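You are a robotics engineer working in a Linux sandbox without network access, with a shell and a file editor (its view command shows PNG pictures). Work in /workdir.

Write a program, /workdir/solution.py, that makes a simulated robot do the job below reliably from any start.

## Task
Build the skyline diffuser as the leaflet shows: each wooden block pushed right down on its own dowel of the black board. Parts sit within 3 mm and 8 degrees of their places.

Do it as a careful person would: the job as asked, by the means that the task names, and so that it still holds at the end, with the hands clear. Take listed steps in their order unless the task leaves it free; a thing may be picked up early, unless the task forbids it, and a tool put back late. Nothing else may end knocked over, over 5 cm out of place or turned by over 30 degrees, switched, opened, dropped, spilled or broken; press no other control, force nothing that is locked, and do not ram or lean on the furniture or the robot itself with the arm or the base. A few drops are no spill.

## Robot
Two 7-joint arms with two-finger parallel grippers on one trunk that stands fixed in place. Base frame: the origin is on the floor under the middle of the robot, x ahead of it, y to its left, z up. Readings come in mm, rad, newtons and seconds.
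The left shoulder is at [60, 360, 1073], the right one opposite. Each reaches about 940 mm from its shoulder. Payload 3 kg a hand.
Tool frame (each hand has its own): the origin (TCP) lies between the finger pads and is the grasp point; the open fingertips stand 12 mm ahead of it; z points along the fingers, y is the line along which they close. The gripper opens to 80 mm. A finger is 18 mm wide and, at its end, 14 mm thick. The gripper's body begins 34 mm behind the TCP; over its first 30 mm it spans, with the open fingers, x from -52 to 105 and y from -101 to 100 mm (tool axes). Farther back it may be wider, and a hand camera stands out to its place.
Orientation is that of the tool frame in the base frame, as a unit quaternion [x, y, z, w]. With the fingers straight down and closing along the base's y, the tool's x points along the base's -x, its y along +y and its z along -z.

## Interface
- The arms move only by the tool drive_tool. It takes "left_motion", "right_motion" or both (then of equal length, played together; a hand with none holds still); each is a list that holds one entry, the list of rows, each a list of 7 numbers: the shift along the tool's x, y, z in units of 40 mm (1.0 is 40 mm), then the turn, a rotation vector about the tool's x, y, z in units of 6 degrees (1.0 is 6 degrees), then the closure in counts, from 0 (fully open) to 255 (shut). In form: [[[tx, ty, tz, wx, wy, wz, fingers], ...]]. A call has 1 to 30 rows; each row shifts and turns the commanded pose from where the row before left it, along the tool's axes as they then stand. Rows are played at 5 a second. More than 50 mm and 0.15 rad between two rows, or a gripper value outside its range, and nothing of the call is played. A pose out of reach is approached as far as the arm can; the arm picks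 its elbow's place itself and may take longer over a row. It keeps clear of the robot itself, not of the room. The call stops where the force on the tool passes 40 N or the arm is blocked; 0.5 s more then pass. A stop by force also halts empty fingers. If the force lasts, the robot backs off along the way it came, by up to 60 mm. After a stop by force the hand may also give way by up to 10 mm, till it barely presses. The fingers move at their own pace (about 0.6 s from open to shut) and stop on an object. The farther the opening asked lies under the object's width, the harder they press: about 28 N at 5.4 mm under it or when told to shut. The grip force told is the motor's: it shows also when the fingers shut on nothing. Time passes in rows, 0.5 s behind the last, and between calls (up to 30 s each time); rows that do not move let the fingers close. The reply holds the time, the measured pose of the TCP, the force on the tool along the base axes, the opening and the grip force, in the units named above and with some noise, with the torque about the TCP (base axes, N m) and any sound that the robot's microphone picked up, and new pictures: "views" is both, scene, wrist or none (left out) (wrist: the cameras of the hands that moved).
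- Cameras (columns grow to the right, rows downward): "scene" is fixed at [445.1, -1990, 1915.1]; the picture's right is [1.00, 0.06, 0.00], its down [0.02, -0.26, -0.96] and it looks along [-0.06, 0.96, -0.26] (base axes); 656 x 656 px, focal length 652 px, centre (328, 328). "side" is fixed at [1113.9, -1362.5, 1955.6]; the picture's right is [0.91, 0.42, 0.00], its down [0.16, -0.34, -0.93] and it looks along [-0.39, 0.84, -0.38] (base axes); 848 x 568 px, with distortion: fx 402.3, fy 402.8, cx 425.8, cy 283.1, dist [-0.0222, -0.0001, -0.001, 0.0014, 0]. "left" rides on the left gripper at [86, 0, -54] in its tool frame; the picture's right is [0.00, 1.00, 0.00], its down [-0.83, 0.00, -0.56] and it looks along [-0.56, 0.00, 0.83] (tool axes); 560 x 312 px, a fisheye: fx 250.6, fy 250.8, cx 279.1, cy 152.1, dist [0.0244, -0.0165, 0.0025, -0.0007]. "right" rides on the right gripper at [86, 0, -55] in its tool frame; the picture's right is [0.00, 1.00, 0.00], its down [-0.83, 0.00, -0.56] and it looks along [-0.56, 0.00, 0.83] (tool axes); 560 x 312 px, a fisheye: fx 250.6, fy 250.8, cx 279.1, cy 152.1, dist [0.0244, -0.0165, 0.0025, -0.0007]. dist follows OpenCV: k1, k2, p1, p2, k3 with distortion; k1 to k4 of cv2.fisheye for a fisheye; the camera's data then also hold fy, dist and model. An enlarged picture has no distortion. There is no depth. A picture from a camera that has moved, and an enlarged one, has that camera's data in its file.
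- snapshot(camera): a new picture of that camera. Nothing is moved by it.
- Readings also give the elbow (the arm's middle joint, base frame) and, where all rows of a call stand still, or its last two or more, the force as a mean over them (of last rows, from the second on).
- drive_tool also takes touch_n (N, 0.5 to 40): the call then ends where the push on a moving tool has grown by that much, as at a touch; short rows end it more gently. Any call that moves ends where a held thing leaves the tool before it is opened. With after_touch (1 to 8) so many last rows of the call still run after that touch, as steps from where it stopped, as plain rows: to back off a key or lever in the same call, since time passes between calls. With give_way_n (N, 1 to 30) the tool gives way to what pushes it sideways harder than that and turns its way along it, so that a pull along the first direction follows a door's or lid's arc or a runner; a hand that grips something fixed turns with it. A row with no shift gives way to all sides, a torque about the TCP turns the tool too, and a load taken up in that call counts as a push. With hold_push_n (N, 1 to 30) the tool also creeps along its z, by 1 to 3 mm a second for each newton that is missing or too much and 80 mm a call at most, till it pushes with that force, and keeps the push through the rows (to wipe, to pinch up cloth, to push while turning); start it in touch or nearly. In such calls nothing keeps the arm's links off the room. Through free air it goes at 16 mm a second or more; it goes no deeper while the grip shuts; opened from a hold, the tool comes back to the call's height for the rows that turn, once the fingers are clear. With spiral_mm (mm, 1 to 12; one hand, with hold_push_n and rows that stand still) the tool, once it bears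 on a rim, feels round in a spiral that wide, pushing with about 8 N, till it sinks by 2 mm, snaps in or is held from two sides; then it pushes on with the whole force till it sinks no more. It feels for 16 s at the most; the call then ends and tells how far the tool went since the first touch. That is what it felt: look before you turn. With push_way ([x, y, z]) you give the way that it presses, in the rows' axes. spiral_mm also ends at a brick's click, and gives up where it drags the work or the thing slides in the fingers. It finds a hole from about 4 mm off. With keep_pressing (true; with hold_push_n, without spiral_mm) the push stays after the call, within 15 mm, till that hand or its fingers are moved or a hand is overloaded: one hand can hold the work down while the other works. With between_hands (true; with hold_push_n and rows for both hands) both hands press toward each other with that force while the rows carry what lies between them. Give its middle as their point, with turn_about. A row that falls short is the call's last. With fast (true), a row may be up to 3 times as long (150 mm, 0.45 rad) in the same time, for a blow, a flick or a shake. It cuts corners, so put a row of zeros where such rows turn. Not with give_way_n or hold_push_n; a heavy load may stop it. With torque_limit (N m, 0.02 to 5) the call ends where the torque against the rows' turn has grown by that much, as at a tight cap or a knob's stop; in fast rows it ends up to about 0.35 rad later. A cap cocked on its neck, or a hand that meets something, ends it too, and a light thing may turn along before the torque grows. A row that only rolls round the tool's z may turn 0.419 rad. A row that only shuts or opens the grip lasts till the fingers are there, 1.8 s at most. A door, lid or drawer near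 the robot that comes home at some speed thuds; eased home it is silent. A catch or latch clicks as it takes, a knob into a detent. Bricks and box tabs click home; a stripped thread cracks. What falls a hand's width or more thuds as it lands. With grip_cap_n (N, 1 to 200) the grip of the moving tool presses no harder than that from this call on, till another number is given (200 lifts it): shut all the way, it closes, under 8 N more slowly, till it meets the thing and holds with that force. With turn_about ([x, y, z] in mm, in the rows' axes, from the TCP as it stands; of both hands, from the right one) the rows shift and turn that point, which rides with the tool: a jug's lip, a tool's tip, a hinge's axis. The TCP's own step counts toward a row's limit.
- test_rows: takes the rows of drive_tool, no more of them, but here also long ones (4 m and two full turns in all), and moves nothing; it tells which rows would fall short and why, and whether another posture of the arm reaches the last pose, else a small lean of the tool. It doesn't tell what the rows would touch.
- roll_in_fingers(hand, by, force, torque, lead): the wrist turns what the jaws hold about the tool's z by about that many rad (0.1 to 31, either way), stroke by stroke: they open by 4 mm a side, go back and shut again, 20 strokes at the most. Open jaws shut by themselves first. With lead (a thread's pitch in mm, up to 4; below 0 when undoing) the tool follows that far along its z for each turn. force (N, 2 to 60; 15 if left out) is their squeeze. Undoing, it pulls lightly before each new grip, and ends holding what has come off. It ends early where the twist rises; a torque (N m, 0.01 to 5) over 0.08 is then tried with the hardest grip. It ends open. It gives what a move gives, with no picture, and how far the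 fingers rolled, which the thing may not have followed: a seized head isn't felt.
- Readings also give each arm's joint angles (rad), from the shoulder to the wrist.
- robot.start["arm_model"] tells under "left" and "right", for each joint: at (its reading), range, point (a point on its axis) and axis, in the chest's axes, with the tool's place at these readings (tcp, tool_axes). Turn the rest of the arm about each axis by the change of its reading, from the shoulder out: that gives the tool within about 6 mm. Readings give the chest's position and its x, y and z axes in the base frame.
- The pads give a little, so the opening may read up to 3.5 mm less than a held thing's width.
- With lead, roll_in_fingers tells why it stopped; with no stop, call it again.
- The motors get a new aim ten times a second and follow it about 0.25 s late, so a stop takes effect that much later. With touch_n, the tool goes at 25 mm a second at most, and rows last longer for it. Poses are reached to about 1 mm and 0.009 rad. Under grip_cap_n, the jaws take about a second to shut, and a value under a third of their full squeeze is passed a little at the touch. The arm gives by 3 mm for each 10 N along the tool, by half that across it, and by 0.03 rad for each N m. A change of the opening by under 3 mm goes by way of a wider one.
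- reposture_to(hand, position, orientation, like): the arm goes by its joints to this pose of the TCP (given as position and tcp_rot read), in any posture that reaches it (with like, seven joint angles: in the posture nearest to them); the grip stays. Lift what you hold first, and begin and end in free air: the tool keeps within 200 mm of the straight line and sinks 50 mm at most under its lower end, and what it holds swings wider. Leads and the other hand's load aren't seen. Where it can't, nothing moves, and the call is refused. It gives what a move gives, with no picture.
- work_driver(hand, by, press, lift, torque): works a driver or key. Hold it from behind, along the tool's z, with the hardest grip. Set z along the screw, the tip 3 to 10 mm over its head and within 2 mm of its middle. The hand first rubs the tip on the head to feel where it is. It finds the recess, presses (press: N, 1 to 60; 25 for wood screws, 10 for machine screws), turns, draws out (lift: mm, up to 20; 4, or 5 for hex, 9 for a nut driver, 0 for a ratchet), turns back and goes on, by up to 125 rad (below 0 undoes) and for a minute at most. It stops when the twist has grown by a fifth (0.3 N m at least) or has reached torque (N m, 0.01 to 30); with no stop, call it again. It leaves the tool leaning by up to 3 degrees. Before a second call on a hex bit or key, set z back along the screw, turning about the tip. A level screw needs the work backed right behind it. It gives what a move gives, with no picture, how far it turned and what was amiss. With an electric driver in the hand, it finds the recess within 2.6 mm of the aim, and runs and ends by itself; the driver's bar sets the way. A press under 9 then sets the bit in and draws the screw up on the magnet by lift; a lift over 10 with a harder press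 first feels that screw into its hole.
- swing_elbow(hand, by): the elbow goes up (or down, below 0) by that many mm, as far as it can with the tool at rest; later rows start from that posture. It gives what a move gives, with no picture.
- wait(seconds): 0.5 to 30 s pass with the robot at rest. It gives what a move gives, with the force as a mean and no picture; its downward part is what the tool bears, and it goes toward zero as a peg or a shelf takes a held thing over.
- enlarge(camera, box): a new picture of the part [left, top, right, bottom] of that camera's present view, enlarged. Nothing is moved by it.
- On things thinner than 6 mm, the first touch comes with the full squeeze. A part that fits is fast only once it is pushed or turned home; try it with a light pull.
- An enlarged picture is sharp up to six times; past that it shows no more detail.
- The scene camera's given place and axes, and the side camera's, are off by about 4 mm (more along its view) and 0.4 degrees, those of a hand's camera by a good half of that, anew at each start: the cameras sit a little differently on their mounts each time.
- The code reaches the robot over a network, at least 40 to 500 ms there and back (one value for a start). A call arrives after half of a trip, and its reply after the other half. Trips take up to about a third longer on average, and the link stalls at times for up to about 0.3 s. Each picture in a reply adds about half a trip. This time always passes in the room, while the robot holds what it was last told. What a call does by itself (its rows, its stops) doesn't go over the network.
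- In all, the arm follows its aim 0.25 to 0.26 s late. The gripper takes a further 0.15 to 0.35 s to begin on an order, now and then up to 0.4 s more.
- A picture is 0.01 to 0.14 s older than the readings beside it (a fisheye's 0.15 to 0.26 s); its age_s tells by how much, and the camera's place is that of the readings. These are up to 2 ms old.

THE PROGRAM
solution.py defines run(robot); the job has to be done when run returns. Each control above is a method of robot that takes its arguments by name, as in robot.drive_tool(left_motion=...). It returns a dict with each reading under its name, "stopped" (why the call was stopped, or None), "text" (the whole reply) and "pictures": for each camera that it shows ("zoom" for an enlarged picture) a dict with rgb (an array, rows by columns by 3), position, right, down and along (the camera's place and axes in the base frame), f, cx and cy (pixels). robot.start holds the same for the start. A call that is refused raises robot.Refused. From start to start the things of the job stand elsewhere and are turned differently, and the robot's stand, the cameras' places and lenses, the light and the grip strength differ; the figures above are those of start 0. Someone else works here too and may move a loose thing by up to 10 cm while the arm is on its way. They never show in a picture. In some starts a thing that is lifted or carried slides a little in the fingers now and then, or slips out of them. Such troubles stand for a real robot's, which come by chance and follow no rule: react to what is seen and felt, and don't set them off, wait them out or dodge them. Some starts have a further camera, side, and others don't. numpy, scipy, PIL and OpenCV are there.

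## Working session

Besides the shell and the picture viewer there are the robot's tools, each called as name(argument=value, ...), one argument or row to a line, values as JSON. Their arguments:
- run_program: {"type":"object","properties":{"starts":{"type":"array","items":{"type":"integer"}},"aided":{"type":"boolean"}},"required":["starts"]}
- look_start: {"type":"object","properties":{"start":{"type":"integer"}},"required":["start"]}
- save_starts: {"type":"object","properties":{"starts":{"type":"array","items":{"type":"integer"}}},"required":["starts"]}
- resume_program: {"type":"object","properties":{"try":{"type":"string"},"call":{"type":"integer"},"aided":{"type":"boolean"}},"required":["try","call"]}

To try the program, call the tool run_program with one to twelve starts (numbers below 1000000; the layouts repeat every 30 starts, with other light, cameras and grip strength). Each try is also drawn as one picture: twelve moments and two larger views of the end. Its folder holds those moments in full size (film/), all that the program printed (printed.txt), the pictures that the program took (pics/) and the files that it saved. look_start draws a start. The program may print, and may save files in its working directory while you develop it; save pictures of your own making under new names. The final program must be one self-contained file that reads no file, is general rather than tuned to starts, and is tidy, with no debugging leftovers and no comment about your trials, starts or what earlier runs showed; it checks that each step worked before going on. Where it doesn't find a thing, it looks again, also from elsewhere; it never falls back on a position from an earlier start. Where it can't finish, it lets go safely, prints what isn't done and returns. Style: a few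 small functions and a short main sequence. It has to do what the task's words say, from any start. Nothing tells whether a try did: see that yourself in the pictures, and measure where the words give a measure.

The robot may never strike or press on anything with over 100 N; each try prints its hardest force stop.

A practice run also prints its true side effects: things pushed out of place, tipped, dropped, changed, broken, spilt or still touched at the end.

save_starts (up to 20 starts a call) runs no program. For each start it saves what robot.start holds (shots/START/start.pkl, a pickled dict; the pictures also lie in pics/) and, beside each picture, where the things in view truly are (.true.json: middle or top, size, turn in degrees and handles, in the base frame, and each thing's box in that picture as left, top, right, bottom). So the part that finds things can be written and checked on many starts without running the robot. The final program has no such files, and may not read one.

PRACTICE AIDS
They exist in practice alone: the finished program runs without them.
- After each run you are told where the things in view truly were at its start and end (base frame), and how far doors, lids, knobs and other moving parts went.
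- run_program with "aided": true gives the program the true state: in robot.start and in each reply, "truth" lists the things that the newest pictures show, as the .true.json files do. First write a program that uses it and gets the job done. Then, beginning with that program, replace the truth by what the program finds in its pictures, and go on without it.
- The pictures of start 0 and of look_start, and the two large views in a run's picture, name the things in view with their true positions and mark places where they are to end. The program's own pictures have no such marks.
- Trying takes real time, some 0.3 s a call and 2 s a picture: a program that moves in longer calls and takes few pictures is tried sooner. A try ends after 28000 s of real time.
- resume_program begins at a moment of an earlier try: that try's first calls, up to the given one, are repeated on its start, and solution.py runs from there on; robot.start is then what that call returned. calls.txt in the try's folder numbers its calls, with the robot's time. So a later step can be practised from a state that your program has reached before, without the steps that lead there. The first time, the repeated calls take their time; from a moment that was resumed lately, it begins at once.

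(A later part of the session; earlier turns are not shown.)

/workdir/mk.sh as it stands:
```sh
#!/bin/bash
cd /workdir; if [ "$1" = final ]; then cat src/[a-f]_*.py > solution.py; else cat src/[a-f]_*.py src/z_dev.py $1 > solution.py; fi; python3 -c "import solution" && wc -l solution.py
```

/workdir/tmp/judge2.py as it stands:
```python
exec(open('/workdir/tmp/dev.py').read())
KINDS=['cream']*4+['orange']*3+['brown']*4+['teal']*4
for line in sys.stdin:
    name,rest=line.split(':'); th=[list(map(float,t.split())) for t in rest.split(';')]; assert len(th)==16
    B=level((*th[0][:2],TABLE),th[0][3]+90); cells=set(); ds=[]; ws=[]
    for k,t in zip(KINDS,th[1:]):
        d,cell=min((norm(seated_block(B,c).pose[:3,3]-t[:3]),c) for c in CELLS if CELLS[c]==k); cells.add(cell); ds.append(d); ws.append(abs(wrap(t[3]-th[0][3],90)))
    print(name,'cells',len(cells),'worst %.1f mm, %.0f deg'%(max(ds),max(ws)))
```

resume_program(
  try="019_start145",
  call=264,
)

```text
start 145: the program ran to its end; ended at 1186 s after 275 calls; force stops 0; side effects: none; picture: runs/025_start145/film.png
truly, at the start (base frame, mm): dowel board middle [810.0, 114.0, 760.0], turned -87.0 degrees; cream block middle [773.0, 287.0, 760.0], turned -90.0 degrees; cream block middle [773.0, -67.0, 760.0], turned -90.0 degrees; cream block middle [773.0, 431.0, 760.0], turned -90.0 degrees; cream block middle [773.0, -211.0, 760.0], turned -90.0 degrees; orange block middle [773.0, -139.0, 772.0], turned -90.0 degrees; orange block middle [773.0, 359.0, 772.0], turned -90.0 degrees; orange block middle [773.0, -283.0, 772.0], turned -90.0 degrees; brown block middle [642.0, 512.0, 780.0], turned -25.0 degrees; brown block middle [847.0, 287.0, 785.0], turned -90.0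 degrees; brown block middle [847.0, -67.0, 785.0], turned -90.0 degrees; brown block middle [847.0, 431.0, 785.0], turned -90.0 degrees; teal block middle [847.0, -211.0, 797.0], turned -90.0 degrees; teal block middle [847.0, -139.0, 797.0], turned -90.0 degrees; teal block middle [847.0, 359.0, 797.0], turned -90.0 degrees; teal block middle [847.0, -283.0, 797.0], turned -90.0 degrees
truly, at the end (base frame, mm): dowel board middle [664.0, 115.0, 760.0], turned -88.0 degrees; cream block middle [642.0, 134.0, 780.0], turned -87.0 degrees; cream block middle [602.0, 91.0, 780.0], turned -88.0 degrees; cream block middle [682.0, 178.0, 780.0], turned -87.0 degrees; cream block middle [729.0, 55.0, 780.0], turned -88.0 degrees; orange block middle [683.0, 136.0, 792.0], turned -87.0 degrees; orange block middle [646.0, 51.0, 792.0], turned -178.0 degrees; orange block middle [727.0, 97.0, 792.0], turned 2.0 degrees; brown block middle [640.0, 176.0, 805.0], turned 2.0 degrees; brown block middle [604.0, 50.0, 805.0], turned 2.0 degrees; brown block middle [686.0, 95.0, 805.0], turned -88.0 degrees; brown block middle [725.0, 138.0, 805.0], turned -178.0 degrees; teal block middle [644.0, 93.0, 817.0], turned -88.0 degrees; teal block middle [601.0, 133.0, 817.0], turned -86.0 degrees; teal block middle [723.0, 180.0, 817.0], turned -177.0 degrees; teal block middle [687.0, 53.0, 817.0], turned 2.0 degrees
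All blocks are down on their dowels.
END None
```

```bash
cd /workdir; export OMP_NUM_THREADS=1 OPENBLAS_NUM_THREADS=1; L=runs/025_start145/log.txt; sed -n '1,9p' $L | cut -c1-150; grep -E "seated\?|REPOST|MISHAP" $L | tr '\n' ';' | cut -c1-600; echo; python3 tmp/judge2.py <<'E'
145r: 664 115 760 -88;642 134 780 -87;602 91 780 -88;682 178 780 -87;729 55 780 -88;683 136 792 -87;646 51 792 -178;727 97 792 2;640 176 805 2;604 50 805 2;686 95 805 -88;725 138 805 -178;644 93 817 -88;601 133 817 -86;723 180 817 -177;687 53 817 2
145: 664 114 760 -87;642 134 780 -86;603 91 780 -86;682 177 780 -87;729 55 780 -87;684 136 792 2;727 97 792 -178;646 51 792 -87;640 176 805 2;605 49 805 3;686 95 805 -88;725 138 805 -177;644 92 817 -87;601 132 817 -86;723 180 817 -177;688 53 817 3
128: 667 8 760 -4;606 33 780 -95;645 -11 780 -96;733 65 780 -94;683 -56 780 176;647 30 792 -95;692 69 792 -95;727 -18 792 -94;650 71 805 176;689 27 805 -95;724 -59 805 -5;603 -8 805 176;686 -15 817 -4;730 24 817 -93;609 75 817 -94;641 -53 817 -94
E
./mk.sh final; cp solution.py tmp/final_v3.py; md5sum solution.py; diff tmp/final_v2.py solution.py; python3 -m pyflakes solution.py 2>&1 | head; awk 'length>120' solution.py | wc -l
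```

```text
   c3 559.4 l [645.4, 40.8, 958.9] F[0.0, 0.2, -0.6] w44.6 g0.0 j[ 0.8  1.  -0.2]   
   c4 560.4 r [660.0, -491.4, 1058.7] F[-0.1, 0.3, 0.2] w44.6 g0.0 j[-0.8  0.3  0.6]   
   c5 561.9 l [645.4, 40.7, 958.8] F[-0.4, 0.3, 0.5] w79.7 g0.0 j[ 0.8  1.  -0.2]   
   c6 568.1 l [735.9, 89.2, 1070.2] F[-0.6, 0.1, 1.1] w79.7 g0.0 j[ 0.5  0.7 -0.2]   
   c7 look #0 l
   c8 570.9 l [736.6, 289.0, 1069.6] F[0.6, 0.1, -0.3] w79.7 g0.1 j[ 0.4  0.5 -0.3]   
   c9 look #1 l
   c10 573.5 l [736.0, 490.3, 1068.7] F[-0.4, 0.2, 0.3] w79.7 g0.1 j[ 0.1  0.5 -0.4]   
   c11 look #2 l
  seated? (2, 3) True;  seated? (2, 0) True;  seated? (3, 3) True;  seated? (0, 1) True;  seated? (1, 2) True;  seated? (0, 0) True;  seated? (2, 2) True;  seated? (3, 1) True;  seated? (1, 3) True;

145r cells 15 worst 1.3 mm, 2 deg
145 cells 15 worst 1.0 mm, 1 deg
128 cells 15 worst 1.3 mm, 2 deg
1387 solution.py
fdb00791ec1ac85ce1c6df91d589cf75  solution.py
41a42,45
> class OutOfReach(Mishap):
>     """An arm could not follow its way, though nothing stopped it."""
> 
> 
609a614
>         self.home = pointing_down((660, 490 * SIDES[side], TABLE + 320))
631,633c636,638
<     def within_reach(self, tool):
<         """This pose, drawn toward the shoulder as far as needed."""
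<         while self.spare_reach(tool) < 20:
---
>     def within_reach(self, tool, spare=20):
>         """This pose, drawn toward the shoulder until so much reach is to spare."""
>         while self.spare_reach(tool) < spare:
694,695c699,717
<         if stopped or norm((self.pose - goals[-1])[:3, 3]) > 8:
<             raise Mishap(f"the {self.side} arm did not arrive: {stopped or 'out of reach'}")
---
>         if stopped:
>             raise Mishap(f"the {self.side} arm was stopped: {stopped}")
>         if norm((self.pose - goals[-1])[:3, 3]) > 8:
>             raise OutOfReach(f"the {self.side} arm could not follow its way")
> 
>     def roam(self, goal):
>         """Move the empty hand above all things; where the straight way is out of reach, drawn in or by way of home."""
>         high = self.rise(TABLE + 220)
>         stretched = min(map(self.spare_reach, self.between(high, goal, 35))) < 10
>         try:
>             self.move(high, self.within_reach(high, 120) if stretched else high, goal)
>         except OutOfReach:
>             self.go(self.within_reach(self.rise(TABLE + 320), 60))
>             self.unwind()
>             self.move(goal)
> 
>     def park(self):
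>         if norm((self.aim - self.home)[:3, 3]) > 20:
>             self.roam(self.home)
716,717c738,741
<         self.read(self.robot.reposture_to(hand=self.side, position=self.aim[:3, 3].tolist(), like=self.first_joints,
<                                           orientation=Rotation.from_matrix(self.aim[:3, :3]).as_quat().tolist()))
---
>         """Go home by the joints, into the posture that is nearest to the first one."""
>         self.read(self.robot.reposture_to(hand=self.side, position=self.home[:3, 3].tolist(), like=self.first_joints,
>                                           orientation=Rotation.from_matrix(self.home[:3, :3]).as_quat().tolist()))
>         self.aim = self.home
1093,1097d1116
<     def park(self, arm):
<         home = pointing_down((660, 490 * SIDES[arm.side], TABLE + 320))
<         if norm((arm.aim - home)[:3, 3]) > 20:
<             arm.move(arm.rise(TABLE + 220), home)
< 
1102c1121
<                 self.park(other)
---
>                 other.park()
1104c1123
<             self.park(arm)
---
>             arm.park()
1137c1156
<                 arm.move(arm.rise(TABLE + 220), pointing_down((x, y * side, TABLE + 330), yaw * side, lean))
---
>                 arm.roam(pointing_down((x, y * side, TABLE + 330), yaw * side, lean))
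1343c1362
<             self.park(arm)
---
>             arm.park()
python3.13: No module named pyflakes
0
```

run_program(
  starts=[175,180,182,184,187,189],
)

```text
start 175: the program ran to its end; ended at 729 s after 376 calls; force stops 0; side effects: none; picture: runs/026_start175/film.png
truly, at the start (base frame, mm): dowel board middle [810.0, 114.0, 760.0], turned -87.0 degrees; cream block middle [773.0, 287.0, 760.0], turned -90.0 degrees; cream block middle [773.0, -67.0, 760.0], turned -90.0 degrees; cream block middle [773.0, 431.0, 760.0], turned -90.0 degrees; cream block middle [773.0, -211.0, 760.0], turned -90.0 degrees; orange block middle [773.0, -139.0, 772.0], turned -90.0 degrees; orange block middle [773.0, 359.0, 772.0], turned -90.0 degrees; orange block middle [773.0, -283.0, 772.0], turned -90.0 degrees; brown block middle [642.0, 512.0, 780.0], turned -25.0 degrees; brown block middle [847.0, 287.0, 785.0], turned -90.0 degrees; brown block middle [847.0, -67.0, 785.0], turned -90.0 degrees; brown block middle [847.0, 431.0, 785.0], turned -90.0 degrees; teal block middle [847.0, -211.0, 797.0], turned -90.0 degrees; teal block middle [847.0, -139.0, 797.0], turned -90.0 degrees; teal block middle [847.0, 359.0, 797.0], turned -90.0 degrees; teal block middle [847.0, -283.0, 797.0], turned -90.0 degrees
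truly, at the end (base frame, mm): dowel board middle [662.0, 118.0, 760.0], turned -87.0 degrees; cream block middle [640.0, 138.0, 780.0], turned -86.0 degrees; cream block middle [601.0, 94.0, 780.0], turned -87.0 degrees; cream block middle [679.0, 182.0, 780.0], turned -86.0 degrees; cream block middle [728.0, 60.0, 780.0], turned -87.0 degrees; orange block middle [725.0, 101.0, 792.0], turned 3.0 degrees; orange block middle [681.0, 140.0, 792.0], turned -86.0 degrees; orange block middle [645.0, 55.0, 792.0], turned -87.0 degrees; brown block middle [638.0, 179.0, 805.0], turned 4.0 degrees; brown block middle [684.0, 99.0, 805.0], turned 3.0 degrees; brown block middle [603.0, 52.0, 805.0], turned -85.0 degrees; brown block middle [723.0, 143.0, 805.0], turned -176.0 degrees; teal block middle [642.0, 96.0, 817.0], turned -86.0 degrees; teal block middle [598.0, 135.0, 817.0], turned -86.0 degrees; teal block middle [720.0, 184.0, 817.0], turned -176.0 degrees; teal block middle [686.0, 57.0, 817.0], turned 3.0 degrees
All blocks are down on their dowels.

start 180: the program ran to its end; ended at 765 s after 398 calls; force stops 0; side effects: none; picture: runs/026_start180/film.png
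truly, at the start (base frame, mm): dowel board middle [787.0, -28.0, 760.0], turned -93.0 degrees; cream block middle [773.0, 137.0, 760.0], turned -90.0 degrees; cream block middle [762.0, -231.0, 760.0], turned -80.0 degrees; cream block middle [773.0, 281.0, 760.0], turned -90.0 degrees; cream block middle [786.0, -373.0, 760.0], turned -80.0 degrees; orange block middle [774.0, -302.0, 772.0], turned -80.0 degrees; orange block middle [773.0, 209.0, 772.0], turned -90.0 degrees; orange block middle [798.0, -444.0, 772.0], turned -80.0 degrees; brown block middle [773.0, 353.0, 785.0], turned -90.0 degrees; brown block middle [847.0, 137.0, 785.0], turned -90.0 degrees; brown block middle [834.0, -219.0, 785.0], turned -80.0 degrees; brown block middle [847.0, 281.0, 785.0], turned -90.0 degrees; teal block middle [859.0, -360.0, 797.0], turned -80.0 degrees; teal block middle [847.0, -289.0, 797.0], turned -80.0 degrees; teal block middle [847.0, 209.0, 797.0], turned -90.0 degrees; teal block middle [871.0, -431.0, 797.0], turned -80.0 degrees
truly, at the end (base frame, mm): dowel board middle [666.0, -30.0, 760.0], turned -93.0 degrees; cream block middle [646.0, -8.0, 780.0], turned -93.0 degrees; cream block middle [602.0, -47.0, 780.0], turned -93.0 degrees; cream block middle [690.0, 31.0, 780.0], turned -93.0 degrees; cream block middle [725.0, -95.0, 780.0], turned -93.0 degrees; orange block middle [727.0, -54.0, 792.0], turned -3.0 degrees; orange block middle [687.0, -10.0, 792.0], turned -94.0 degrees; orange block middle [642.0, -91.0, 792.0], turned -93.0 degrees; brown block middle [648.0, 33.0, 805.0], turned -93.0 degrees; brown block middle [686.0, -52.0, 805.0], turned -93.0 degrees; brown block middle [601.0, -89.0, 805.0], turned 175.0 degrees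; brown block middle [729.0, -12.0, 805.0], turned 176.0 degrees; teal block middle [644.0, -49.0, 817.0], turned -93.0 degrees; teal block middle [605.0, -6.0, 817.0], turned -92.0 degrees; teal block middle [731.0, 29.0, 817.0], turned 177.0 degrees; teal block middle [683.0, -93.0, 817.0], turned -2.0 degrees
All blocks are down on their dowels.

start 182: the program ran to its end; ended at 823 s after 439 calls; force stops 0; side effects: none; picture: runs/026_start182/film.png
truly, at the start (base frame, mm): dowel board middle [769.0, 58.0, 760.0], turned -96.0 degrees; cream block middle [771.0, 240.0, 760.0], turned -93.0 degrees; cream block middle [773.0, -117.0, 760.0], turned -90.0 degrees; cream block middle [778.0, 384.0, 760.0], turned -93.0 degrees; cream block middle [773.0, -261.0, 760.0], turned -90.0 degrees; orange block middle [773.0, -189.0, 772.0], turned -90.0 degrees; orange block middle [774.0, 312.0, 772.0], turned -93.0 degrees; orange block middle [773.0, -333.0, 772.0], turned -90.0 degrees; brown block middle [782.0, 456.0, 785.0], turned -93.0 degrees; brown block middle [845.0, 237.0, 785.0], turned -93.0 degrees; brown block middle [847.0, -117.0, 785.0], turned -90.0 degrees; brown block middle [852.0, 380.0, 785.0], turned -93.0 degrees; teal block middle [847.0, -261.0, 797.0], turned -90.0 degrees; teal block middle [847.0, -189.0, 797.0], turned -90.0 degrees; teal block middle [848.0, 308.0, 797.0], turned -93.0 degrees; teal block middle [847.0, -333.0, 797.0], turned -90.0 degrees
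truly, at the end (base frame, mm): dowel board middle [665.0, 62.0, 760.0], turned -95.0 degrees; cream block middle [646.0, 84.0, 780.0], turned -95.0 degrees; cream block middle [601.0, 47.0, 780.0], turned -95.0 degrees; cream block middle [691.0, 122.0, 780.0], turned -96.0 degrees; cream block middle [721.0, -6.0, 780.0], turned -95.0 degrees; orange block middle [638.0, 2.0, 792.0], turned -95.0 degrees; orange block middle [687.0, 80.0, 792.0], turned -96.0 degrees; orange block middle [725.0, 35.0, 792.0], turned -6.0 degrees; brown block middle [650.0, 126.0, 805.0], turned -96.0 degrees; brown block middle [683.0, 39.0, 805.0], turned -6.0 degrees; brown block middle [597.0, 6.0, 805.0], turned -94.0 degrees; brown block middle [729.0, 76.0, 805.0], turned 174.0 degrees; teal block middle [642.0, 43.0, 817.0], turned -95.0 degrees; teal block middle [605.0, 88.0, 817.0], turned -95.0 degrees; teal block middle [733.0, 118.0, 817.0], turned 175.0 degrees; teal block middle [680.0, -2.0, 817.0], turned -6.0 degrees
Looking again, since the hand met something beside the block.
All blocks are down on their dowels.

start 184: the program ran to its end; ended at 873 s after 458 calls; force stops 0; side effects: none; picture: runs/026_start184/film.png
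truly, at the start (base frame, mm): dowel board middle [819.0, -5.0, 760.0], turned -88.0 degrees; cream block middle [773.0, 187.0, 760.0], turned -90.0 degrees; cream block middle [770.0, -185.0, 760.0], turned -89.0 degrees; cream block middle [773.0, 331.0, 760.0], turned -90.0 degrees; cream block middle [773.0, -329.0, 760.0], turned -89.0 degrees; orange block middle [771.0, -257.0, 772.0], turned -89.0 degrees; orange block middle [773.0, 259.0, 772.0], turned -90.0 degrees; orange block middle [774.0, -401.0, 772.0], turned -89.0 degrees; brown block middle [669.0, 360.0, 780.0], turned -44.0 degrees; brown block middle [847.0, 187.0, 785.0], turned -90.0 degrees; brown block middle [844.0, -183.0, 785.0], turned -89.0 degrees; brown block middle [847.0, 331.0, 785.0], turned -90.0 degrees; teal block middle [847.0, -327.0, 797.0], turned -89.0 degrees; teal block middle [845.0, -255.0, 797.0], turned -89.0 degrees; teal block middle [847.0, 259.0, 797.0], turned -90.0 degrees; teal block middle [848.0, -399.0, 797.0], turned -89.0 degrees
truly, at the end (base frame, mm): dowel board middle [665.0, -8.0, 760.0], turned -88.0 degrees; cream block middle [644.0, 12.0, 780.0], turned -89.0 degrees; cream block middle [604.0, -30.0, 780.0], turned -89.0 degrees; cream block middle [685.0, 55.0, 780.0], turned -88.0 degrees; cream block middle [729.0, -69.0, 780.0], turned -89.0 degrees; orange block middle [728.0, -27.0, 792.0], turned 1.0 degrees; orange block middle [685.0, 13.0, 792.0], turned -88.0 degrees; orange block middle [646.0, -71.0, 792.0], turned -88.0 degrees; brown block middle [727.0, 15.0, 805.0], turned 2.0 degrees; brown block middle [687.0, -28.0, 805.0], turned -88.0 degrees; brown block middle [605.0, -72.0, 805.0], turned -89.0 degrees;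 brown block middle [643.0, 53.0, 805.0], turned -179.0 degrees; teal block middle [645.0, -29.0, 817.0], turned -89.0 degrees; teal block middle [602.0, 11.0, 817.0], turned -88.0 degrees; teal block middle [726.0, 56.0, 817.0], turned -178.0 degrees; teal block middle [688.0, -70.0, 817.0], turned 1.0 degrees
Looking again, since a block slipped out of the fingers.
Looking again, since a block slipped out of the fingers.
All blocks are down on their dowels.

start 187: the program ran to its end; ended at 669 s after 341 calls; force stops 0; side effects: none; picture: runs/026_start187/film.png
truly, at the start (base frame, mm): dowel board middle [763.0, 18.0, 760.0], turned -90.0 degrees; cream block middle [773.0, 187.0, 760.0], turned -90.0 degrees; cream block middle [773.0, -167.0, 760.0], turned -90.0 degrees; cream block middle [773.0, 331.0, 760.0], turned -90.0 degrees; cream block middle [773.0, -311.0, 760.0], turned -90.0 degrees; orange block middle [773.0, -239.0, 772.0], turned -90.0 degrees; orange block middle [773.0, 259.0, 772.0], turned -90.0 degrees; orange block middle [773.0, -383.0, 772.0], turned -90.0 degrees; brown block middle [642.0, 313.0, 780.0], turned 138.0 degrees; brown block middle [847.0, 187.0, 785.0], turned -90.0 degrees; brown block middle [847.0, -167.0, 785.0], turned -90.0 degrees; brown block middle [847.0, 331.0, 785.0], turned -90.0 degrees; teal block middle [847.0, -311.0, 797.0], turned -90.0 degrees; teal block middle [847.0, -239.0, 797.0], turned -90.0 degrees; teal block middle [847.0, 259.0, 797.0], turned -90.0 degrees; teal block middle [847.0, -383.0, 797.0], turned -90.0 degrees
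truly, at the end (base frame, mm): dowel board middle [664.0, 20.0, 760.0], turned -89.0 degrees; cream block middle [643.0, 41.0, 780.0], turned -89.0 degrees; cream block middle [602.0, -1.0, 780.0], turned -88.0 degrees; cream block middle [684.0, 83.0, 780.0], turned -90.0 degrees; cream block middle [728.0, -41.0, 780.0], turned -89.0 degrees; orange block middle [727.0, 1.0, 792.0], turned 2.0 degrees; orange block middle [684.0, 41.0, 792.0], turned -89.0 degrees; orange block middle [644.0, -42.0, 792.0], turned -90.0 degrees; brown block middle [726.0, 42.0, 805.0], turned -179.0 degrees; brown block middle [685.0, 0.0, 805.0], turned -89.0 degrees; brown block middle [603.0, -43.0, 805.0], turned -90.0 degrees; brown block middle [643.0, 82.0, 805.0], turned -179.0 degrees; teal block middle [644.0, -1.0, 817.0], turned -88.0 degrees; teal block middle [602.0, 40.0, 817.0], turned -89.0 degrees; teal block middle [725.0, 84.0, 817.0], turned -179.0 degrees; teal block middle [686.0, -42.0, 817.0], turned 2.0 degrees
All blocks are down on their dowels.

start 189: the program ran to its end; ended at 830 s after 403 calls; force stops 0; side effects: none; picture: runs/026_start189/film.png
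truly, at the start (base frame, mm): dowel board middle [791.0, -2.0, 760.0], turned -93.0 degrees; cream block middle [773.0, 187.0, 760.0], turned -90.0 degrees; cream block middle [773.0, -167.0, 760.0], turned -90.0 degrees; cream block middle [773.0, 331.0, 760.0], turned -90.0 degrees; cream block middle [773.0, -311.0, 760.0], turned -90.0 degrees; orange block middle [773.0, -239.0, 772.0], turned -90.0 degrees; orange block middle [773.0, 259.0, 772.0], turned -90.0 degrees; orange block middle [773.0, -383.0, 772.0], turned -90.0 degrees; brown block middle [783.0, 398.0, 785.0], turned 162.0 degrees; brown block middle [847.0, 187.0, 785.0], turned -90.0 degrees; brown block middle [847.0, -167.0, 785.0], turned -90.0 degrees; brown block middle [847.0, 331.0, 785.0], turned -90.0 degrees; teal block middle [847.0, -311.0, 797.0], turned -90.0 degrees; teal block middle [847.0, -239.0, 797.0], turned -90.0 degrees; teal block middle [847.0, 259.0, 797.0], turned -90.0 degrees; teal block middle [847.0, -383.0, 797.0], turned -90.0 degrees
truly, at the end (base frame, mm): dowel board middle [665.0, -4.0, 760.0], turned -92.0 degrees; cream block middle [645.0, 18.0, 780.0], turned -92.0 degrees; cream block middle [602.0, -22.0, 780.0], turned -93.0 degrees; cream block middle [688.0, 58.0, 780.0], turned -94.0 degrees; cream block middle [724.0, -69.0, 780.0], turned -93.0 degrees; orange block middle [726.0, -27.0, 792.0], turned -3.0 degrees; orange block middle [686.0, 16.0, 792.0], turned -93.0 degrees; orange block middle [641.0, -65.0, 792.0], turned -92.0 degrees; brown block middle [647.0, 59.0, 805.0], turned 177.0 degrees; brown block middle [685.0, -26.0, 805.0], turned -94.0 degrees; brown block middle [600.0, -64.0, 805.0], turned -93.0 degrees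; brown block middle [728.0, 14.0, 805.0], turned 177.0 degrees; teal block middle [643.0, -24.0, 817.0], turned -94.0 degrees; teal block middle [603.0, 19.0, 817.0], turned -94.0 degrees; teal block middle [730.0, 56.0, 817.0], turned 178.0 degrees; teal block middle [683.0, -67.0, 817.0], turned -2.0 degrees
All blocks are down on their dowels.
```

```bash
cd /workdir; export OMP_NUM_THREADS=1 OPENBLAS_NUM_THREADS=1; md5sum solution.py tmp/final_v3.py; python3 tmp/judge2.py <<'E'
175: 662 118 760 -87;640 138 780 -86;601 94 780 -87;679 182 780 -86;728 60 780 -87;725 101 792 3;681 140 792 -86;645 55 792 -87;638 179 805 4;684 99 805 3;603 52 805 -85;723 143 805 -176;642 96 817 -86;598 135 817 -86;720 184 817 -176;686 57 817 3
180: 666 -30 760 -93;646 -8 780 -93;602 -47 780 -93;690 31 780 -93;725 -95 780 -93;727 -54 792 -3;687 -10 792 -94;642 -91 792 -93;648 33 805 -93;686 -52 805 -93;601 -89 805 175;729 -12 805 176;644 -49 817 -93;605 -6 817 -92;731 29 817 177;683 -93 817 -2
182: 665 62 760 -95;646 84 780 -95;601 47 780 -95;691 122 780 -96;721 -6 780 -95;638 2 792 -95;687 80 792 -96;725 35 792 -6;650 126 805 -96;683 39 805 -6;597 6 805 -94;729 76 805 174;642 43 817 -95;605 88 817 -95;733 118 817 175;680 -2 817 -6
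184: 665 -8 760 -88;644 12 780 -89;604 -30 780 -89;685 55 780 -88;729 -69 780 -89;728 -27 792 1;685 13 792 -88;646 -71 792 -88;727 15 805 2;687 -28 805 -88;605 -72 805 -89;643 53 805 -179;645 -29 817 -89;602 11 817 -88;726 56 817 -178;688 -70 817 1
187: 664 20 760 -89;643 41 780 -89;602 -1 780 -88;684 83 780 -90;728 -41 780 -89;727 1 792 2;684 41 792 -89;644 -42 792 -90;726 42 805 -179;685 0 805 -89;603 -43 805 -90;643 82 805 -179;644 -1 817 -88;602 40 817 -89;725 84 817 -179;686 -42 817 2
189: 665 -4 760 -92;645 18 780 -92;602 -22 780 -93;688 58 780 -94;724 -69 780 -93;726 -27 792 -3;686 16 792 -93;641 -65 792 -92;647 59 805 177;685 -26 805 -94;600 -64 805 -93;728 14 805 177;643 -24 817 -94;603 19 817 -94;730 56 817 178;683 -67 817 -2
E
```

```text
fdb00791ec1ac85ce1c6df91d589cf75  solution.py
fdb00791ec1ac85ce1c6df91d589cf75  tmp/final_v3.py
175 cells 15 worst 1.2 mm, 2 deg
180 cells 15 worst 1.0 mm, 2 deg
182 cells 15 worst 1.3 mm, 1 deg
184 cells 15 worst 1.4 mm, 1 deg
187 cells 15 worst 0.9 mm, 1 deg
189 cells 15 worst 1.3 mm, 2 deg
```

run_program(
  starts=[190,191,192,193,194,196],
)

```text
start 190: the program ran to its end; ended at 852 s after 370 calls; force stops 0; side effects: none; picture: runs/027_start190/film.png
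truly, at the start (base frame, mm): dowel board middle [821.0, 21.0, 760.0], turned -87.0 degrees; cream block middle [773.0, 187.0, 760.0], turned -90.0 degrees; cream block middle [773.0, -167.0, 760.0], turned -90.0 degrees; cream block middle [773.0, 331.0, 760.0], turned -90.0 degrees; cream block middle [773.0, -311.0, 760.0], turned -90.0 degrees; orange block middle [773.0, -239.0, 772.0], turned -90.0 degrees; orange block middle [773.0, 259.0, 772.0], turned -90.0 degrees; orange block middle [773.0, -383.0, 772.0], turned -90.0 degrees; brown block middle [646.0, 347.0, 780.0], turned 96.0 degrees; brown block middle [847.0, 187.0, 785.0], turned -90.0 degrees; brown block middle [847.0, -167.0, 785.0], turned -90.0 degrees; brown block middle [847.0, 331.0, 785.0], turned -90.0 degrees; teal block middle [847.0, -311.0, 797.0], turned -90.0 degrees; teal block middle [847.0, -239.0, 797.0], turned -90.0 degrees; teal block middle [847.0, 259.0, 797.0], turned -90.0 degrees; teal block middle [847.0, -383.0, 797.0], turned -90.0 degrees
truly, at the end (base frame, mm): dowel board middle [666.0, 22.0, 760.0], turned -87.0 degrees; cream block middle [644.0, 42.0, 780.0], turned -86.0 degrees; cream block middle [605.0, -2.0, 780.0], turned -88.0 degrees; cream block middle [683.0, 86.0, 780.0], turned -87.0 degrees; cream block middle [731.0, -37.0, 780.0], turned -87.0 degrees; orange block middle [729.0, 5.0, 792.0], turned 3.0 degrees; orange block middle [685.0, 44.0, 792.0], turned -87.0 degrees; orange block middle [648.0, -41.0, 792.0], turned -87.0 degrees; brown block middle [641.0, 83.0, 805.0], turned 94.0 degrees; brown block middle [688.0, 3.0, 805.0], turned -87.0 degrees; brown block middle [607.0, -43.0, 805.0], turned -86.0 degrees; brown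 block middle [727.0, 46.0, 805.0], turned -177.0 degrees; teal block middle [690.0, -39.0, 817.0], turned -86.0 degrees; teal block middle [603.0, 40.0, 817.0], turned -86.0 degrees; teal block middle [724.0, 88.0, 817.0], turned -177.0 degrees; teal block middle [646.0, 0.0, 817.0], turned -87.0 degrees
All blocks are down on their dowels.

start 191: the program ran to its end; ended at 1074 s after 560 calls; force stops 0; side effects: none; picture: runs/027_start191/film.png
truly, at the start (base frame, mm): dowel board middle [844.0, 8.0, 760.0], turned -87.0 degrees; cream block middle [773.0, 187.0, 760.0], turned -90.0 degrees; cream block middle [768.0, -164.0, 760.0], turned -87.0 degrees; cream block middle [773.0, 331.0, 760.0], turned -90.0 degrees; cream block middle [774.0, -308.0, 760.0], turned -87.0 degrees; orange block middle [771.0, -236.0, 772.0], turned -87.0 degrees; orange block middle [773.0, 259.0, 772.0], turned -90.0 degrees; orange block middle [778.0, -379.0, 772.0], turned -87.0 degrees; brown block middle [773.0, 403.0, 785.0], turned -90.0 degrees; brown block middle [847.0, 187.0, 785.0], turned -90.0 degrees; brown block middle [842.0, -160.0, 785.0], turned -87.0 degrees; brown block middle [847.0, 331.0, 785.0], turned -90.0 degrees; teal block middle [848.0, -304.0, 797.0], turned -87.0 degrees; teal block middle [845.0, -232.0, 797.0], turned -87.0 degrees; teal block middle [847.0, 259.0, 797.0], turned -90.0 degrees; teal block middle [852.0, -376.0, 797.0], turned -87.0 degrees
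truly, at the end (base frame, mm): dowel board middle [666.0, 9.0, 760.0], turned -86.0 degrees; cream block middle [644.0, 29.0, 780.0], turned -86.0 degrees; cream block middle [605.0, -16.0, 780.0], turned -87.0 degrees; cream block middle [683.0, 73.0, 780.0], turned -84.0 degrees; cream block middle [732.0, -49.0, 780.0], turned -87.0 degrees; orange block middle [730.0, -7.0, 792.0], turned 4.0 degrees; orange block middle [685.0, 31.0, 792.0], turned -86.0 degrees; orange block middle [649.0, -54.0, 792.0], turned -86.0 degrees; brown block middle [641.0, 70.0, 805.0], turned -84.0 degrees; brown block middle [688.0, -10.0, 805.0], turned -86.0 degrees; brown block middle [608.0, -57.0, 805.0], turned -87.0 degrees; brown block middle [727.0, 34.0, 805.0], turned -177.0 degrees; teal block middle [691.0, -51.0, 817.0], turned -86.0 degrees; teal block middle [603.0, 26.0, 817.0], turned -85.0 degrees; teal block middle [724.0, 76.0, 817.0], turned -176.0 degrees; teal block middle [647.0, -13.0, 817.0], turned -87.0 degrees
Looking again, since a block slipped out of the fingers.
Looking again, since the brown block is not between the fingers.
Looking again, since a block slipped out of the fingers.
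Looking again, since the brown block is not between the fingers.
Looking again, since the board is not where it was.
All blocks are down on their dowels.

start 192: the program ran to its end; ended at 846 s after 431 calls; force stops 0; side effects: none; picture: runs/027_start192/film.png
truly, at the start (base frame, mm): dowel board middle [806.0, 73.0, 760.0], turned -86.0 degrees; cream block middle [773.0, 237.0, 760.0], turned -90.0 degrees; cream block middle [780.0, -124.0, 760.0], turned -40.0 degrees; cream block middle [773.0, 381.0, 760.0], turned -90.0 degrees; cream block middle [773.0, -261.0, 760.0], turned -90.0 degrees; orange block middle [773.0, -189.0, 772.0], turned -90.0 degrees; orange block middle [773.0, 309.0, 772.0], turned -90.0 degrees; orange block middle [773.0, -333.0, 772.0], turned -90.0 degrees; brown block middle [773.0, 453.0, 785.0], turned -90.0 degrees; brown block middle [847.0, 237.0, 785.0], turned -90.0 degrees; brown block middle [847.0, -117.0, 785.0], turned -90.0 degrees; brown block middle [847.0, 381.0, 785.0], turned -90.0 degrees; teal block middle [847.0, -261.0, 797.0], turned -90.0 degrees; teal block middle [847.0, -189.0, 797.0], turned -90.0 degrees; teal block middle [847.0, 309.0, 797.0], turned -90.0 degrees; teal block middle [847.0, -333.0, 797.0], turned -90.0 degrees
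truly, at the end (base frame, mm): dowel board middle [665.0, 73.0, 760.0], turned -86.0 degrees; cream block middle [643.0, 92.0, 780.0], turned -85.0 degrees; cream block middle [604.0, 48.0, 780.0], turned 2.0 degrees; cream block middle [681.0, 137.0, 780.0], turned -86.0 degrees; cream block middle [731.0, 15.0, 780.0], turned -85.0 degrees; orange block middle [729.0, 57.0, 792.0], turned -85.0 degrees; orange block middle [684.0, 96.0, 792.0], turned -86.0 degrees; orange block middle [648.0, 10.0, 792.0], turned -89.0 degrees; brown block middle [640.0, 134.0, 805.0], turned -86.0 degrees; brown block middle [607.0, 7.0, 805.0], turned 3.0 degrees; brown block middle [687.0, 54.0, 805.0], turned -87.0 degrees; brown block middle [726.0, 98.0, 805.0], turned -176.0 degrees; teal block middle [645.0, 51.0, 817.0], turned -89.0 degrees; teal block middle [601.0, 90.0, 817.0], turned -86.0 degrees; teal block middle [723.0, 140.0, 817.0], turned -175.0 degrees; teal block middle [690.0, 12.0, 817.0], turned 5.0 degrees
Looking again, since one orange block is not where it was.
All blocks are down on their dowels.

start 193: the program ran to its end; ended at 733 s after 386 calls; force stops 0; side effects: none; picture: runs/027_start193/film.png
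truly, at the start (base frame, mm): dowel board middle [791.0, 53.0, 760.0], turned -93.0 degrees; cream block middle [772.0, 256.0, 760.0], turned -93.0 degrees; cream block middle [774.0, -122.0, 760.0], turned -88.0 degrees; cream block middle [780.0, 400.0, 760.0], turned -93.0 degrees; cream block middle [779.0, -266.0, 760.0], turned -88.0 degrees; orange block middle [776.0, -194.0, 772.0], turned -88.0 degrees; orange block middle [776.0, 328.0, 772.0], turned -93.0 degrees; orange block middle [781.0, -338.0, 772.0], turned -88.0 degrees; brown block middle [654.0, 410.0, 780.0], turned -54.0 degrees; brown block middle [846.0, 252.0, 785.0], turned -93.0 degrees; brown block middle [848.0, -119.0, 785.0], turned -88.0 degrees; brown block middle [854.0, 396.0, 785.0], turned -93.0 degrees; teal block middle [853.0, -263.0, 797.0], turned -88.0 degrees; teal block middle [850.0, -191.0, 797.0], turned -88.0 degrees; teal block middle [850.0, 324.0, 797.0], turned -93.0 degrees; teal block middle [855.0, -335.0, 797.0], turned -88.0 degrees
truly, at the end (base frame, mm): dowel board middle [667.0, 55.0, 760.0], turned -92.0 degrees; cream block middle [647.0, 77.0, 780.0], turned -93.0 degrees; cream block middle [603.0, 37.0, 780.0], turned -95.0 degrees; cream block middle [690.0, 116.0, 780.0], turned -93.0 degrees; cream block middle [726.0, -10.0, 780.0], turned -92.0 degrees; orange block middle [728.0, 32.0, 792.0], turned -2.0 degrees; orange block middle [688.0, 75.0, 792.0], turned -93.0 degrees; orange block middle [643.0, -6.0, 792.0], turned -94.0 degrees; brown block middle [730.0, 73.0, 805.0], turned -92.0 degrees; brown block middle [602.0, -5.0, 805.0], turned -3.0 degrees; brown block middle [686.0, 34.0, 805.0], turned -94.0 degrees; brown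 block middle [648.0, 118.0, 805.0], turned -93.0 degrees; teal block middle [645.0, 35.0, 817.0], turned -95.0 degrees; teal block middle [605.0, 78.0, 817.0], turned -93.0 degrees; teal block middle [731.0, 114.0, 817.0], turned 178.0 degrees; teal block middle [685.0, -8.0, 817.0], turned -3.0 degrees
All blocks are down on their dowels.

start 194: the program ran to its end; ended at 939 s after 402 calls; force stops 0; side effects: none; picture: runs/027_start194/film.png
truly, at the start (base frame, mm): dowel board middle [784.0, 15.0, 760.0], turned -84.0 degrees; cream block middle [775.0, 200.0, 760.0], turned -89.0 degrees; cream block middle [769.0, -170.0, 760.0], turned -86.0 degrees; cream block middle [773.0, 344.0, 760.0], turned -89.0 degrees; cream block middle [779.0, -313.0, 760.0], turned -86.0 degrees; orange block middle [774.0, -241.0, 772.0], turned -86.0 degrees; orange block middle [774.0, 272.0, 772.0], turned -89.0 degrees; orange block middle [784.0, -385.0, 772.0], turned -86.0 degrees; brown block middle [773.0, 416.0, 785.0], turned -89.0 degrees; brown block middle [849.0, 201.0, 785.0], turned -89.0 degrees; brown block middle [843.0, -164.0, 785.0], turned -86.0 degrees; brown block middle [845.0, 368.0, 785.0], turned -12.0 degrees; teal block middle [853.0, -308.0, 797.0], turned -86.0 degrees; teal block middle [848.0, -236.0, 797.0], turned -86.0 degrees; teal block middle [848.0, 273.0, 797.0], turned -89.0 degrees; teal block middle [858.0, -380.0, 797.0], turned -86.0 degrees
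truly, at the end (base frame, mm): dowel board middle [664.0, 16.0, 760.0], turned -85.0 degrees; cream block middle [641.0, 35.0, 780.0], turned -86.0 degrees; cream block middle [604.0, -10.0, 780.0], turned -85.0 degrees; cream block middle [679.0, 80.0, 780.0], turned -85.0 degrees; cream block middle [731.0, -40.0, 780.0], turned -84.0 degrees; orange block middle [728.0, 1.0, 792.0], turned 6.0 degrees; orange block middle [683.0, 39.0, 792.0], turned -84.0 degrees; orange block middle [649.0, -48.0, 792.0], turned -84.0 degrees; brown block middle [638.0, 76.0, 805.0], turned 95.0 degrees; brown block middle [686.0, -2.0, 805.0], turned -85.0 degrees; brown block middle [607.0, -51.0, 805.0], turned -83.0 degrees; brown block middle [724.0, 42.0, 805.0], turned 6.0 degrees; teal block middle [645.0, -6.0, 817.0], turned -85.0 degrees; teal block middle [600.0, 31.0, 817.0], turned -84.0 degrees; teal block middle [720.0, 84.0, 817.0], turned -175.0 degrees; teal block middle [690.0, -44.0, 817.0], turned 5.0 degrees
Looking again, since a block slipped out of the fingers.
All blocks are down on their dowels.

start 196: the program ran to its end; ended at 856 s after 384 calls; force stops 1, the hardest at 40 N; side effects: none; picture: runs/027_start196/film.png
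truly, at the start (base frame, mm): dowel board middle [802.0, 19.0, 760.0], turned -90.0 degrees; cream block middle [773.0, 187.0, 760.0], turned -90.0 degrees; cream block middle [773.0, -167.0, 760.0], turned -90.0 degrees; cream block middle [773.0, 331.0, 760.0], turned -90.0 degrees; cream block middle [773.0, -311.0, 760.0], turned -90.0 degrees; orange block middle [773.0, -239.0, 772.0], turned -90.0 degrees; orange block middle [773.0, 259.0, 772.0], turned -90.0 degrees; orange block middle [773.0, -383.0, 772.0], turned -90.0 degrees; brown block middle [677.0, 340.0, 780.0], turned 89.0 degrees; brown block middle [847.0, 187.0, 785.0], turned -90.0 degrees; brown block middle [847.0, -167.0, 785.0], turned -90.0 degrees; brown block middle [847.0, 331.0, 785.0], turned -90.0 degrees; teal block middle [847.0, -311.0, 797.0], turned -90.0 degrees; teal block middle [847.0, -239.0, 797.0], turned -90.0 degrees; teal block middle [847.0, 259.0, 797.0], turned -90.0 degrees; teal block middle [847.0, -383.0, 797.0], turned -90.0 degrees
truly, at the end (base frame, mm): dowel board middle [662.0, 20.0, 760.0], turned -89.0 degrees; cream block middle [641.0, 41.0, 780.0], turned -89.0 degrees; cream block middle [600.0, -1.0, 780.0], turned -89.0 degrees; cream block middle [682.0, 83.0, 780.0], turned -89.0 degrees; cream block middle [725.0, -41.0, 780.0], turned -89.0 degrees; orange block middle [683.0, 41.0, 792.0], turned -89.0 degrees; orange block middle [725.0, 1.0, 792.0], turned -179.0 degrees; orange block middle [643.0, -42.0, 792.0], turned -89.0 degrees; brown block middle [724.0, 42.0, 805.0], turned 91.0 degrees; brown block middle [683.0, 0.0, 805.0], turned -90.0 degrees; brown block middle [601.0, -43.0, 805.0], turned -90.0 degrees; brown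 block middle [641.0, 82.0, 805.0], turned -179.0 degrees; teal block middle [642.0, -1.0, 817.0], turned -89.0 degrees; teal block middle [600.0, 40.0, 817.0], turned -88.0 degrees; teal block middle [724.0, 84.0, 817.0], turned -179.0 degrees; teal block middle [684.0, -42.0, 817.0], turned 1.0 degrees
All blocks are down on their dowels.
```

```bash
cd /workdir; export OMP_NUM_THREADS=1 OPENBLAS_NUM_THREADS=1; md5sum solution.py runs/027_start196/solution.py; python3 tmp/judge2.py <<'E'
190: 666 22 760 -87;644 42 780 -86;605 -2 780 -88;683 86 780 -87;731 -37 780 -87;729 5 792 3;685 44 792 -87;648 -41 792 -87;641 83 805 94;688 3 805 -87;607 -43 805 -86;727 46 805 -177;690 -39 817 -86;603 40 817 -86;724 88 817 -177;646 0 817 -87
191: 666 9 760 -86;644 29 780 -86;605 -16 780 -87;683 73 780 -84;732 -49 780 -87;730 -7 792 4;685 31 792 -86;649 -54 792 -86;641 70 805 -84;688 -10 805 -86;608 -57 805 -87;727 34 805 -177;691 -51 817 -86;603 26 817 -85;724 76 817 -176;647 -13 817 -87
192: 665 73 760 -86;643 92 780 -85;604 48 780 2;681 137 780 -86;731 15 780 -85;729 57 792 -85;684 96 792 -86;648 10 792 -89;640 134 805 -86;607 7 805 3;687 54 805 -87;726 98 805 -176;645 51 817 -89;601 90 817 -86;723 140 817 -175;690 12 817 5
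193: 667 55 760 -92;647 77 780 -93;603 37 780 -95;690 116 780 -93;726 -10 780 -92;728 32 792 -2;688 75 792 -93;643 -6 792 -94;730 73 805 -92;602 -5 805 -3;686 34 805 -94;648 118 805 -93;645 35 817 -95;605 78 817 -93;731 114 817 178;685 -8 817 -3
194: 664 16 760 -85;641 35 780 -86;604 -10 780 -85;679 80 780 -85;731 -40 780 -84;728 1 792 6;683 39 792 -84;649 -48 792 -84;638 76 805 95;686 -2 805 -85;607 -51 805 -83;724 42 805 6;645 -6 817 -85;600 31 817 -84;720 84 817 -175;690 -44 817 5
196: 662 20 760 -89;641 41 780 -89;600 -1 780 -89;682 83 780 -89;725 -41 780 -89;683 41 792 -89;725 1 792 -179;643 -42 792 -89;724 42 805 91;683 0 805 -90;601 -43 805 -90;641 82 805 -179;642 -1 817 -89;600 40 817 -88;724 84 817 -179;684 -42 817 1
E
grep -nE "open\(['\"]|pickle|imwrite|truth|import os" solution.py; grep -n "print(" solution.py
python3 - <<'E'
import cv2,glob,numpy as np
ims=[cv2.imread(f)[600:1000,0:640] for f in sorted(glob.glob('/workdir/runs/027_start19[16]/film.png'))]
cv2.imwrite('/workdir/tmp/a.png',np.hstack(ims))
E
```

```text
fdb00791ec1ac85ce1c6df91d589cf75  solution.py
fdb00791ec1ac85ce1c6df91d589cf75  runs/027_start196/solution.py
190 cells 15 worst 1.2 mm, 1 deg
191 cells 15 worst 1.0 mm, 2 deg
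192 cells 15 worst 1.0 mm, 3 deg
193 cells 15 worst 1.3 mm, 3 deg
194 cells 15 worst 1.0 mm, 2 deg
196 cells 15 worst 1.2 mm, 1 deg
1373:        print("Not done; blocks that are not on their dowels:", ", ".join(left) or "none")
1382:            print("All blocks are down on their dowels.")
1385:            print(f"Looking again, since {mishap}.")
```

View /workdir/tmp/a.png

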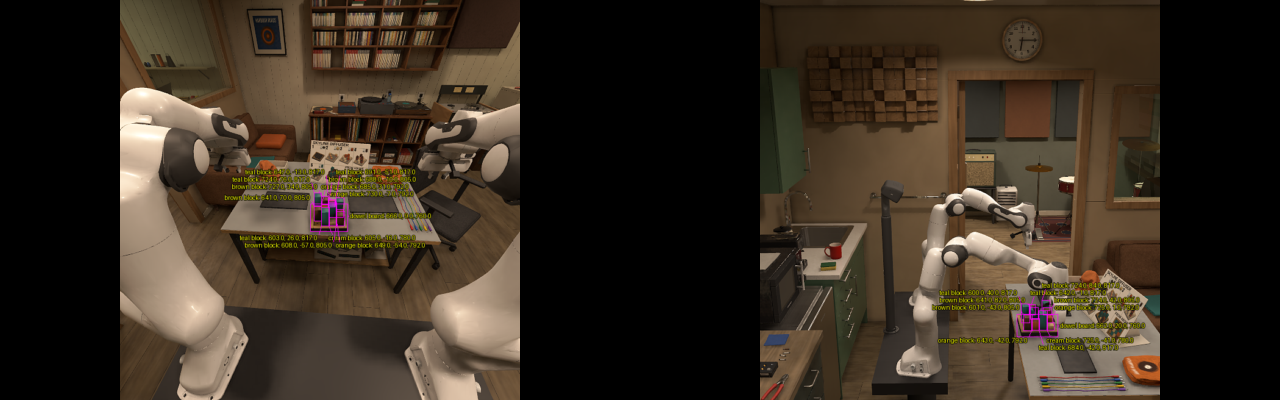

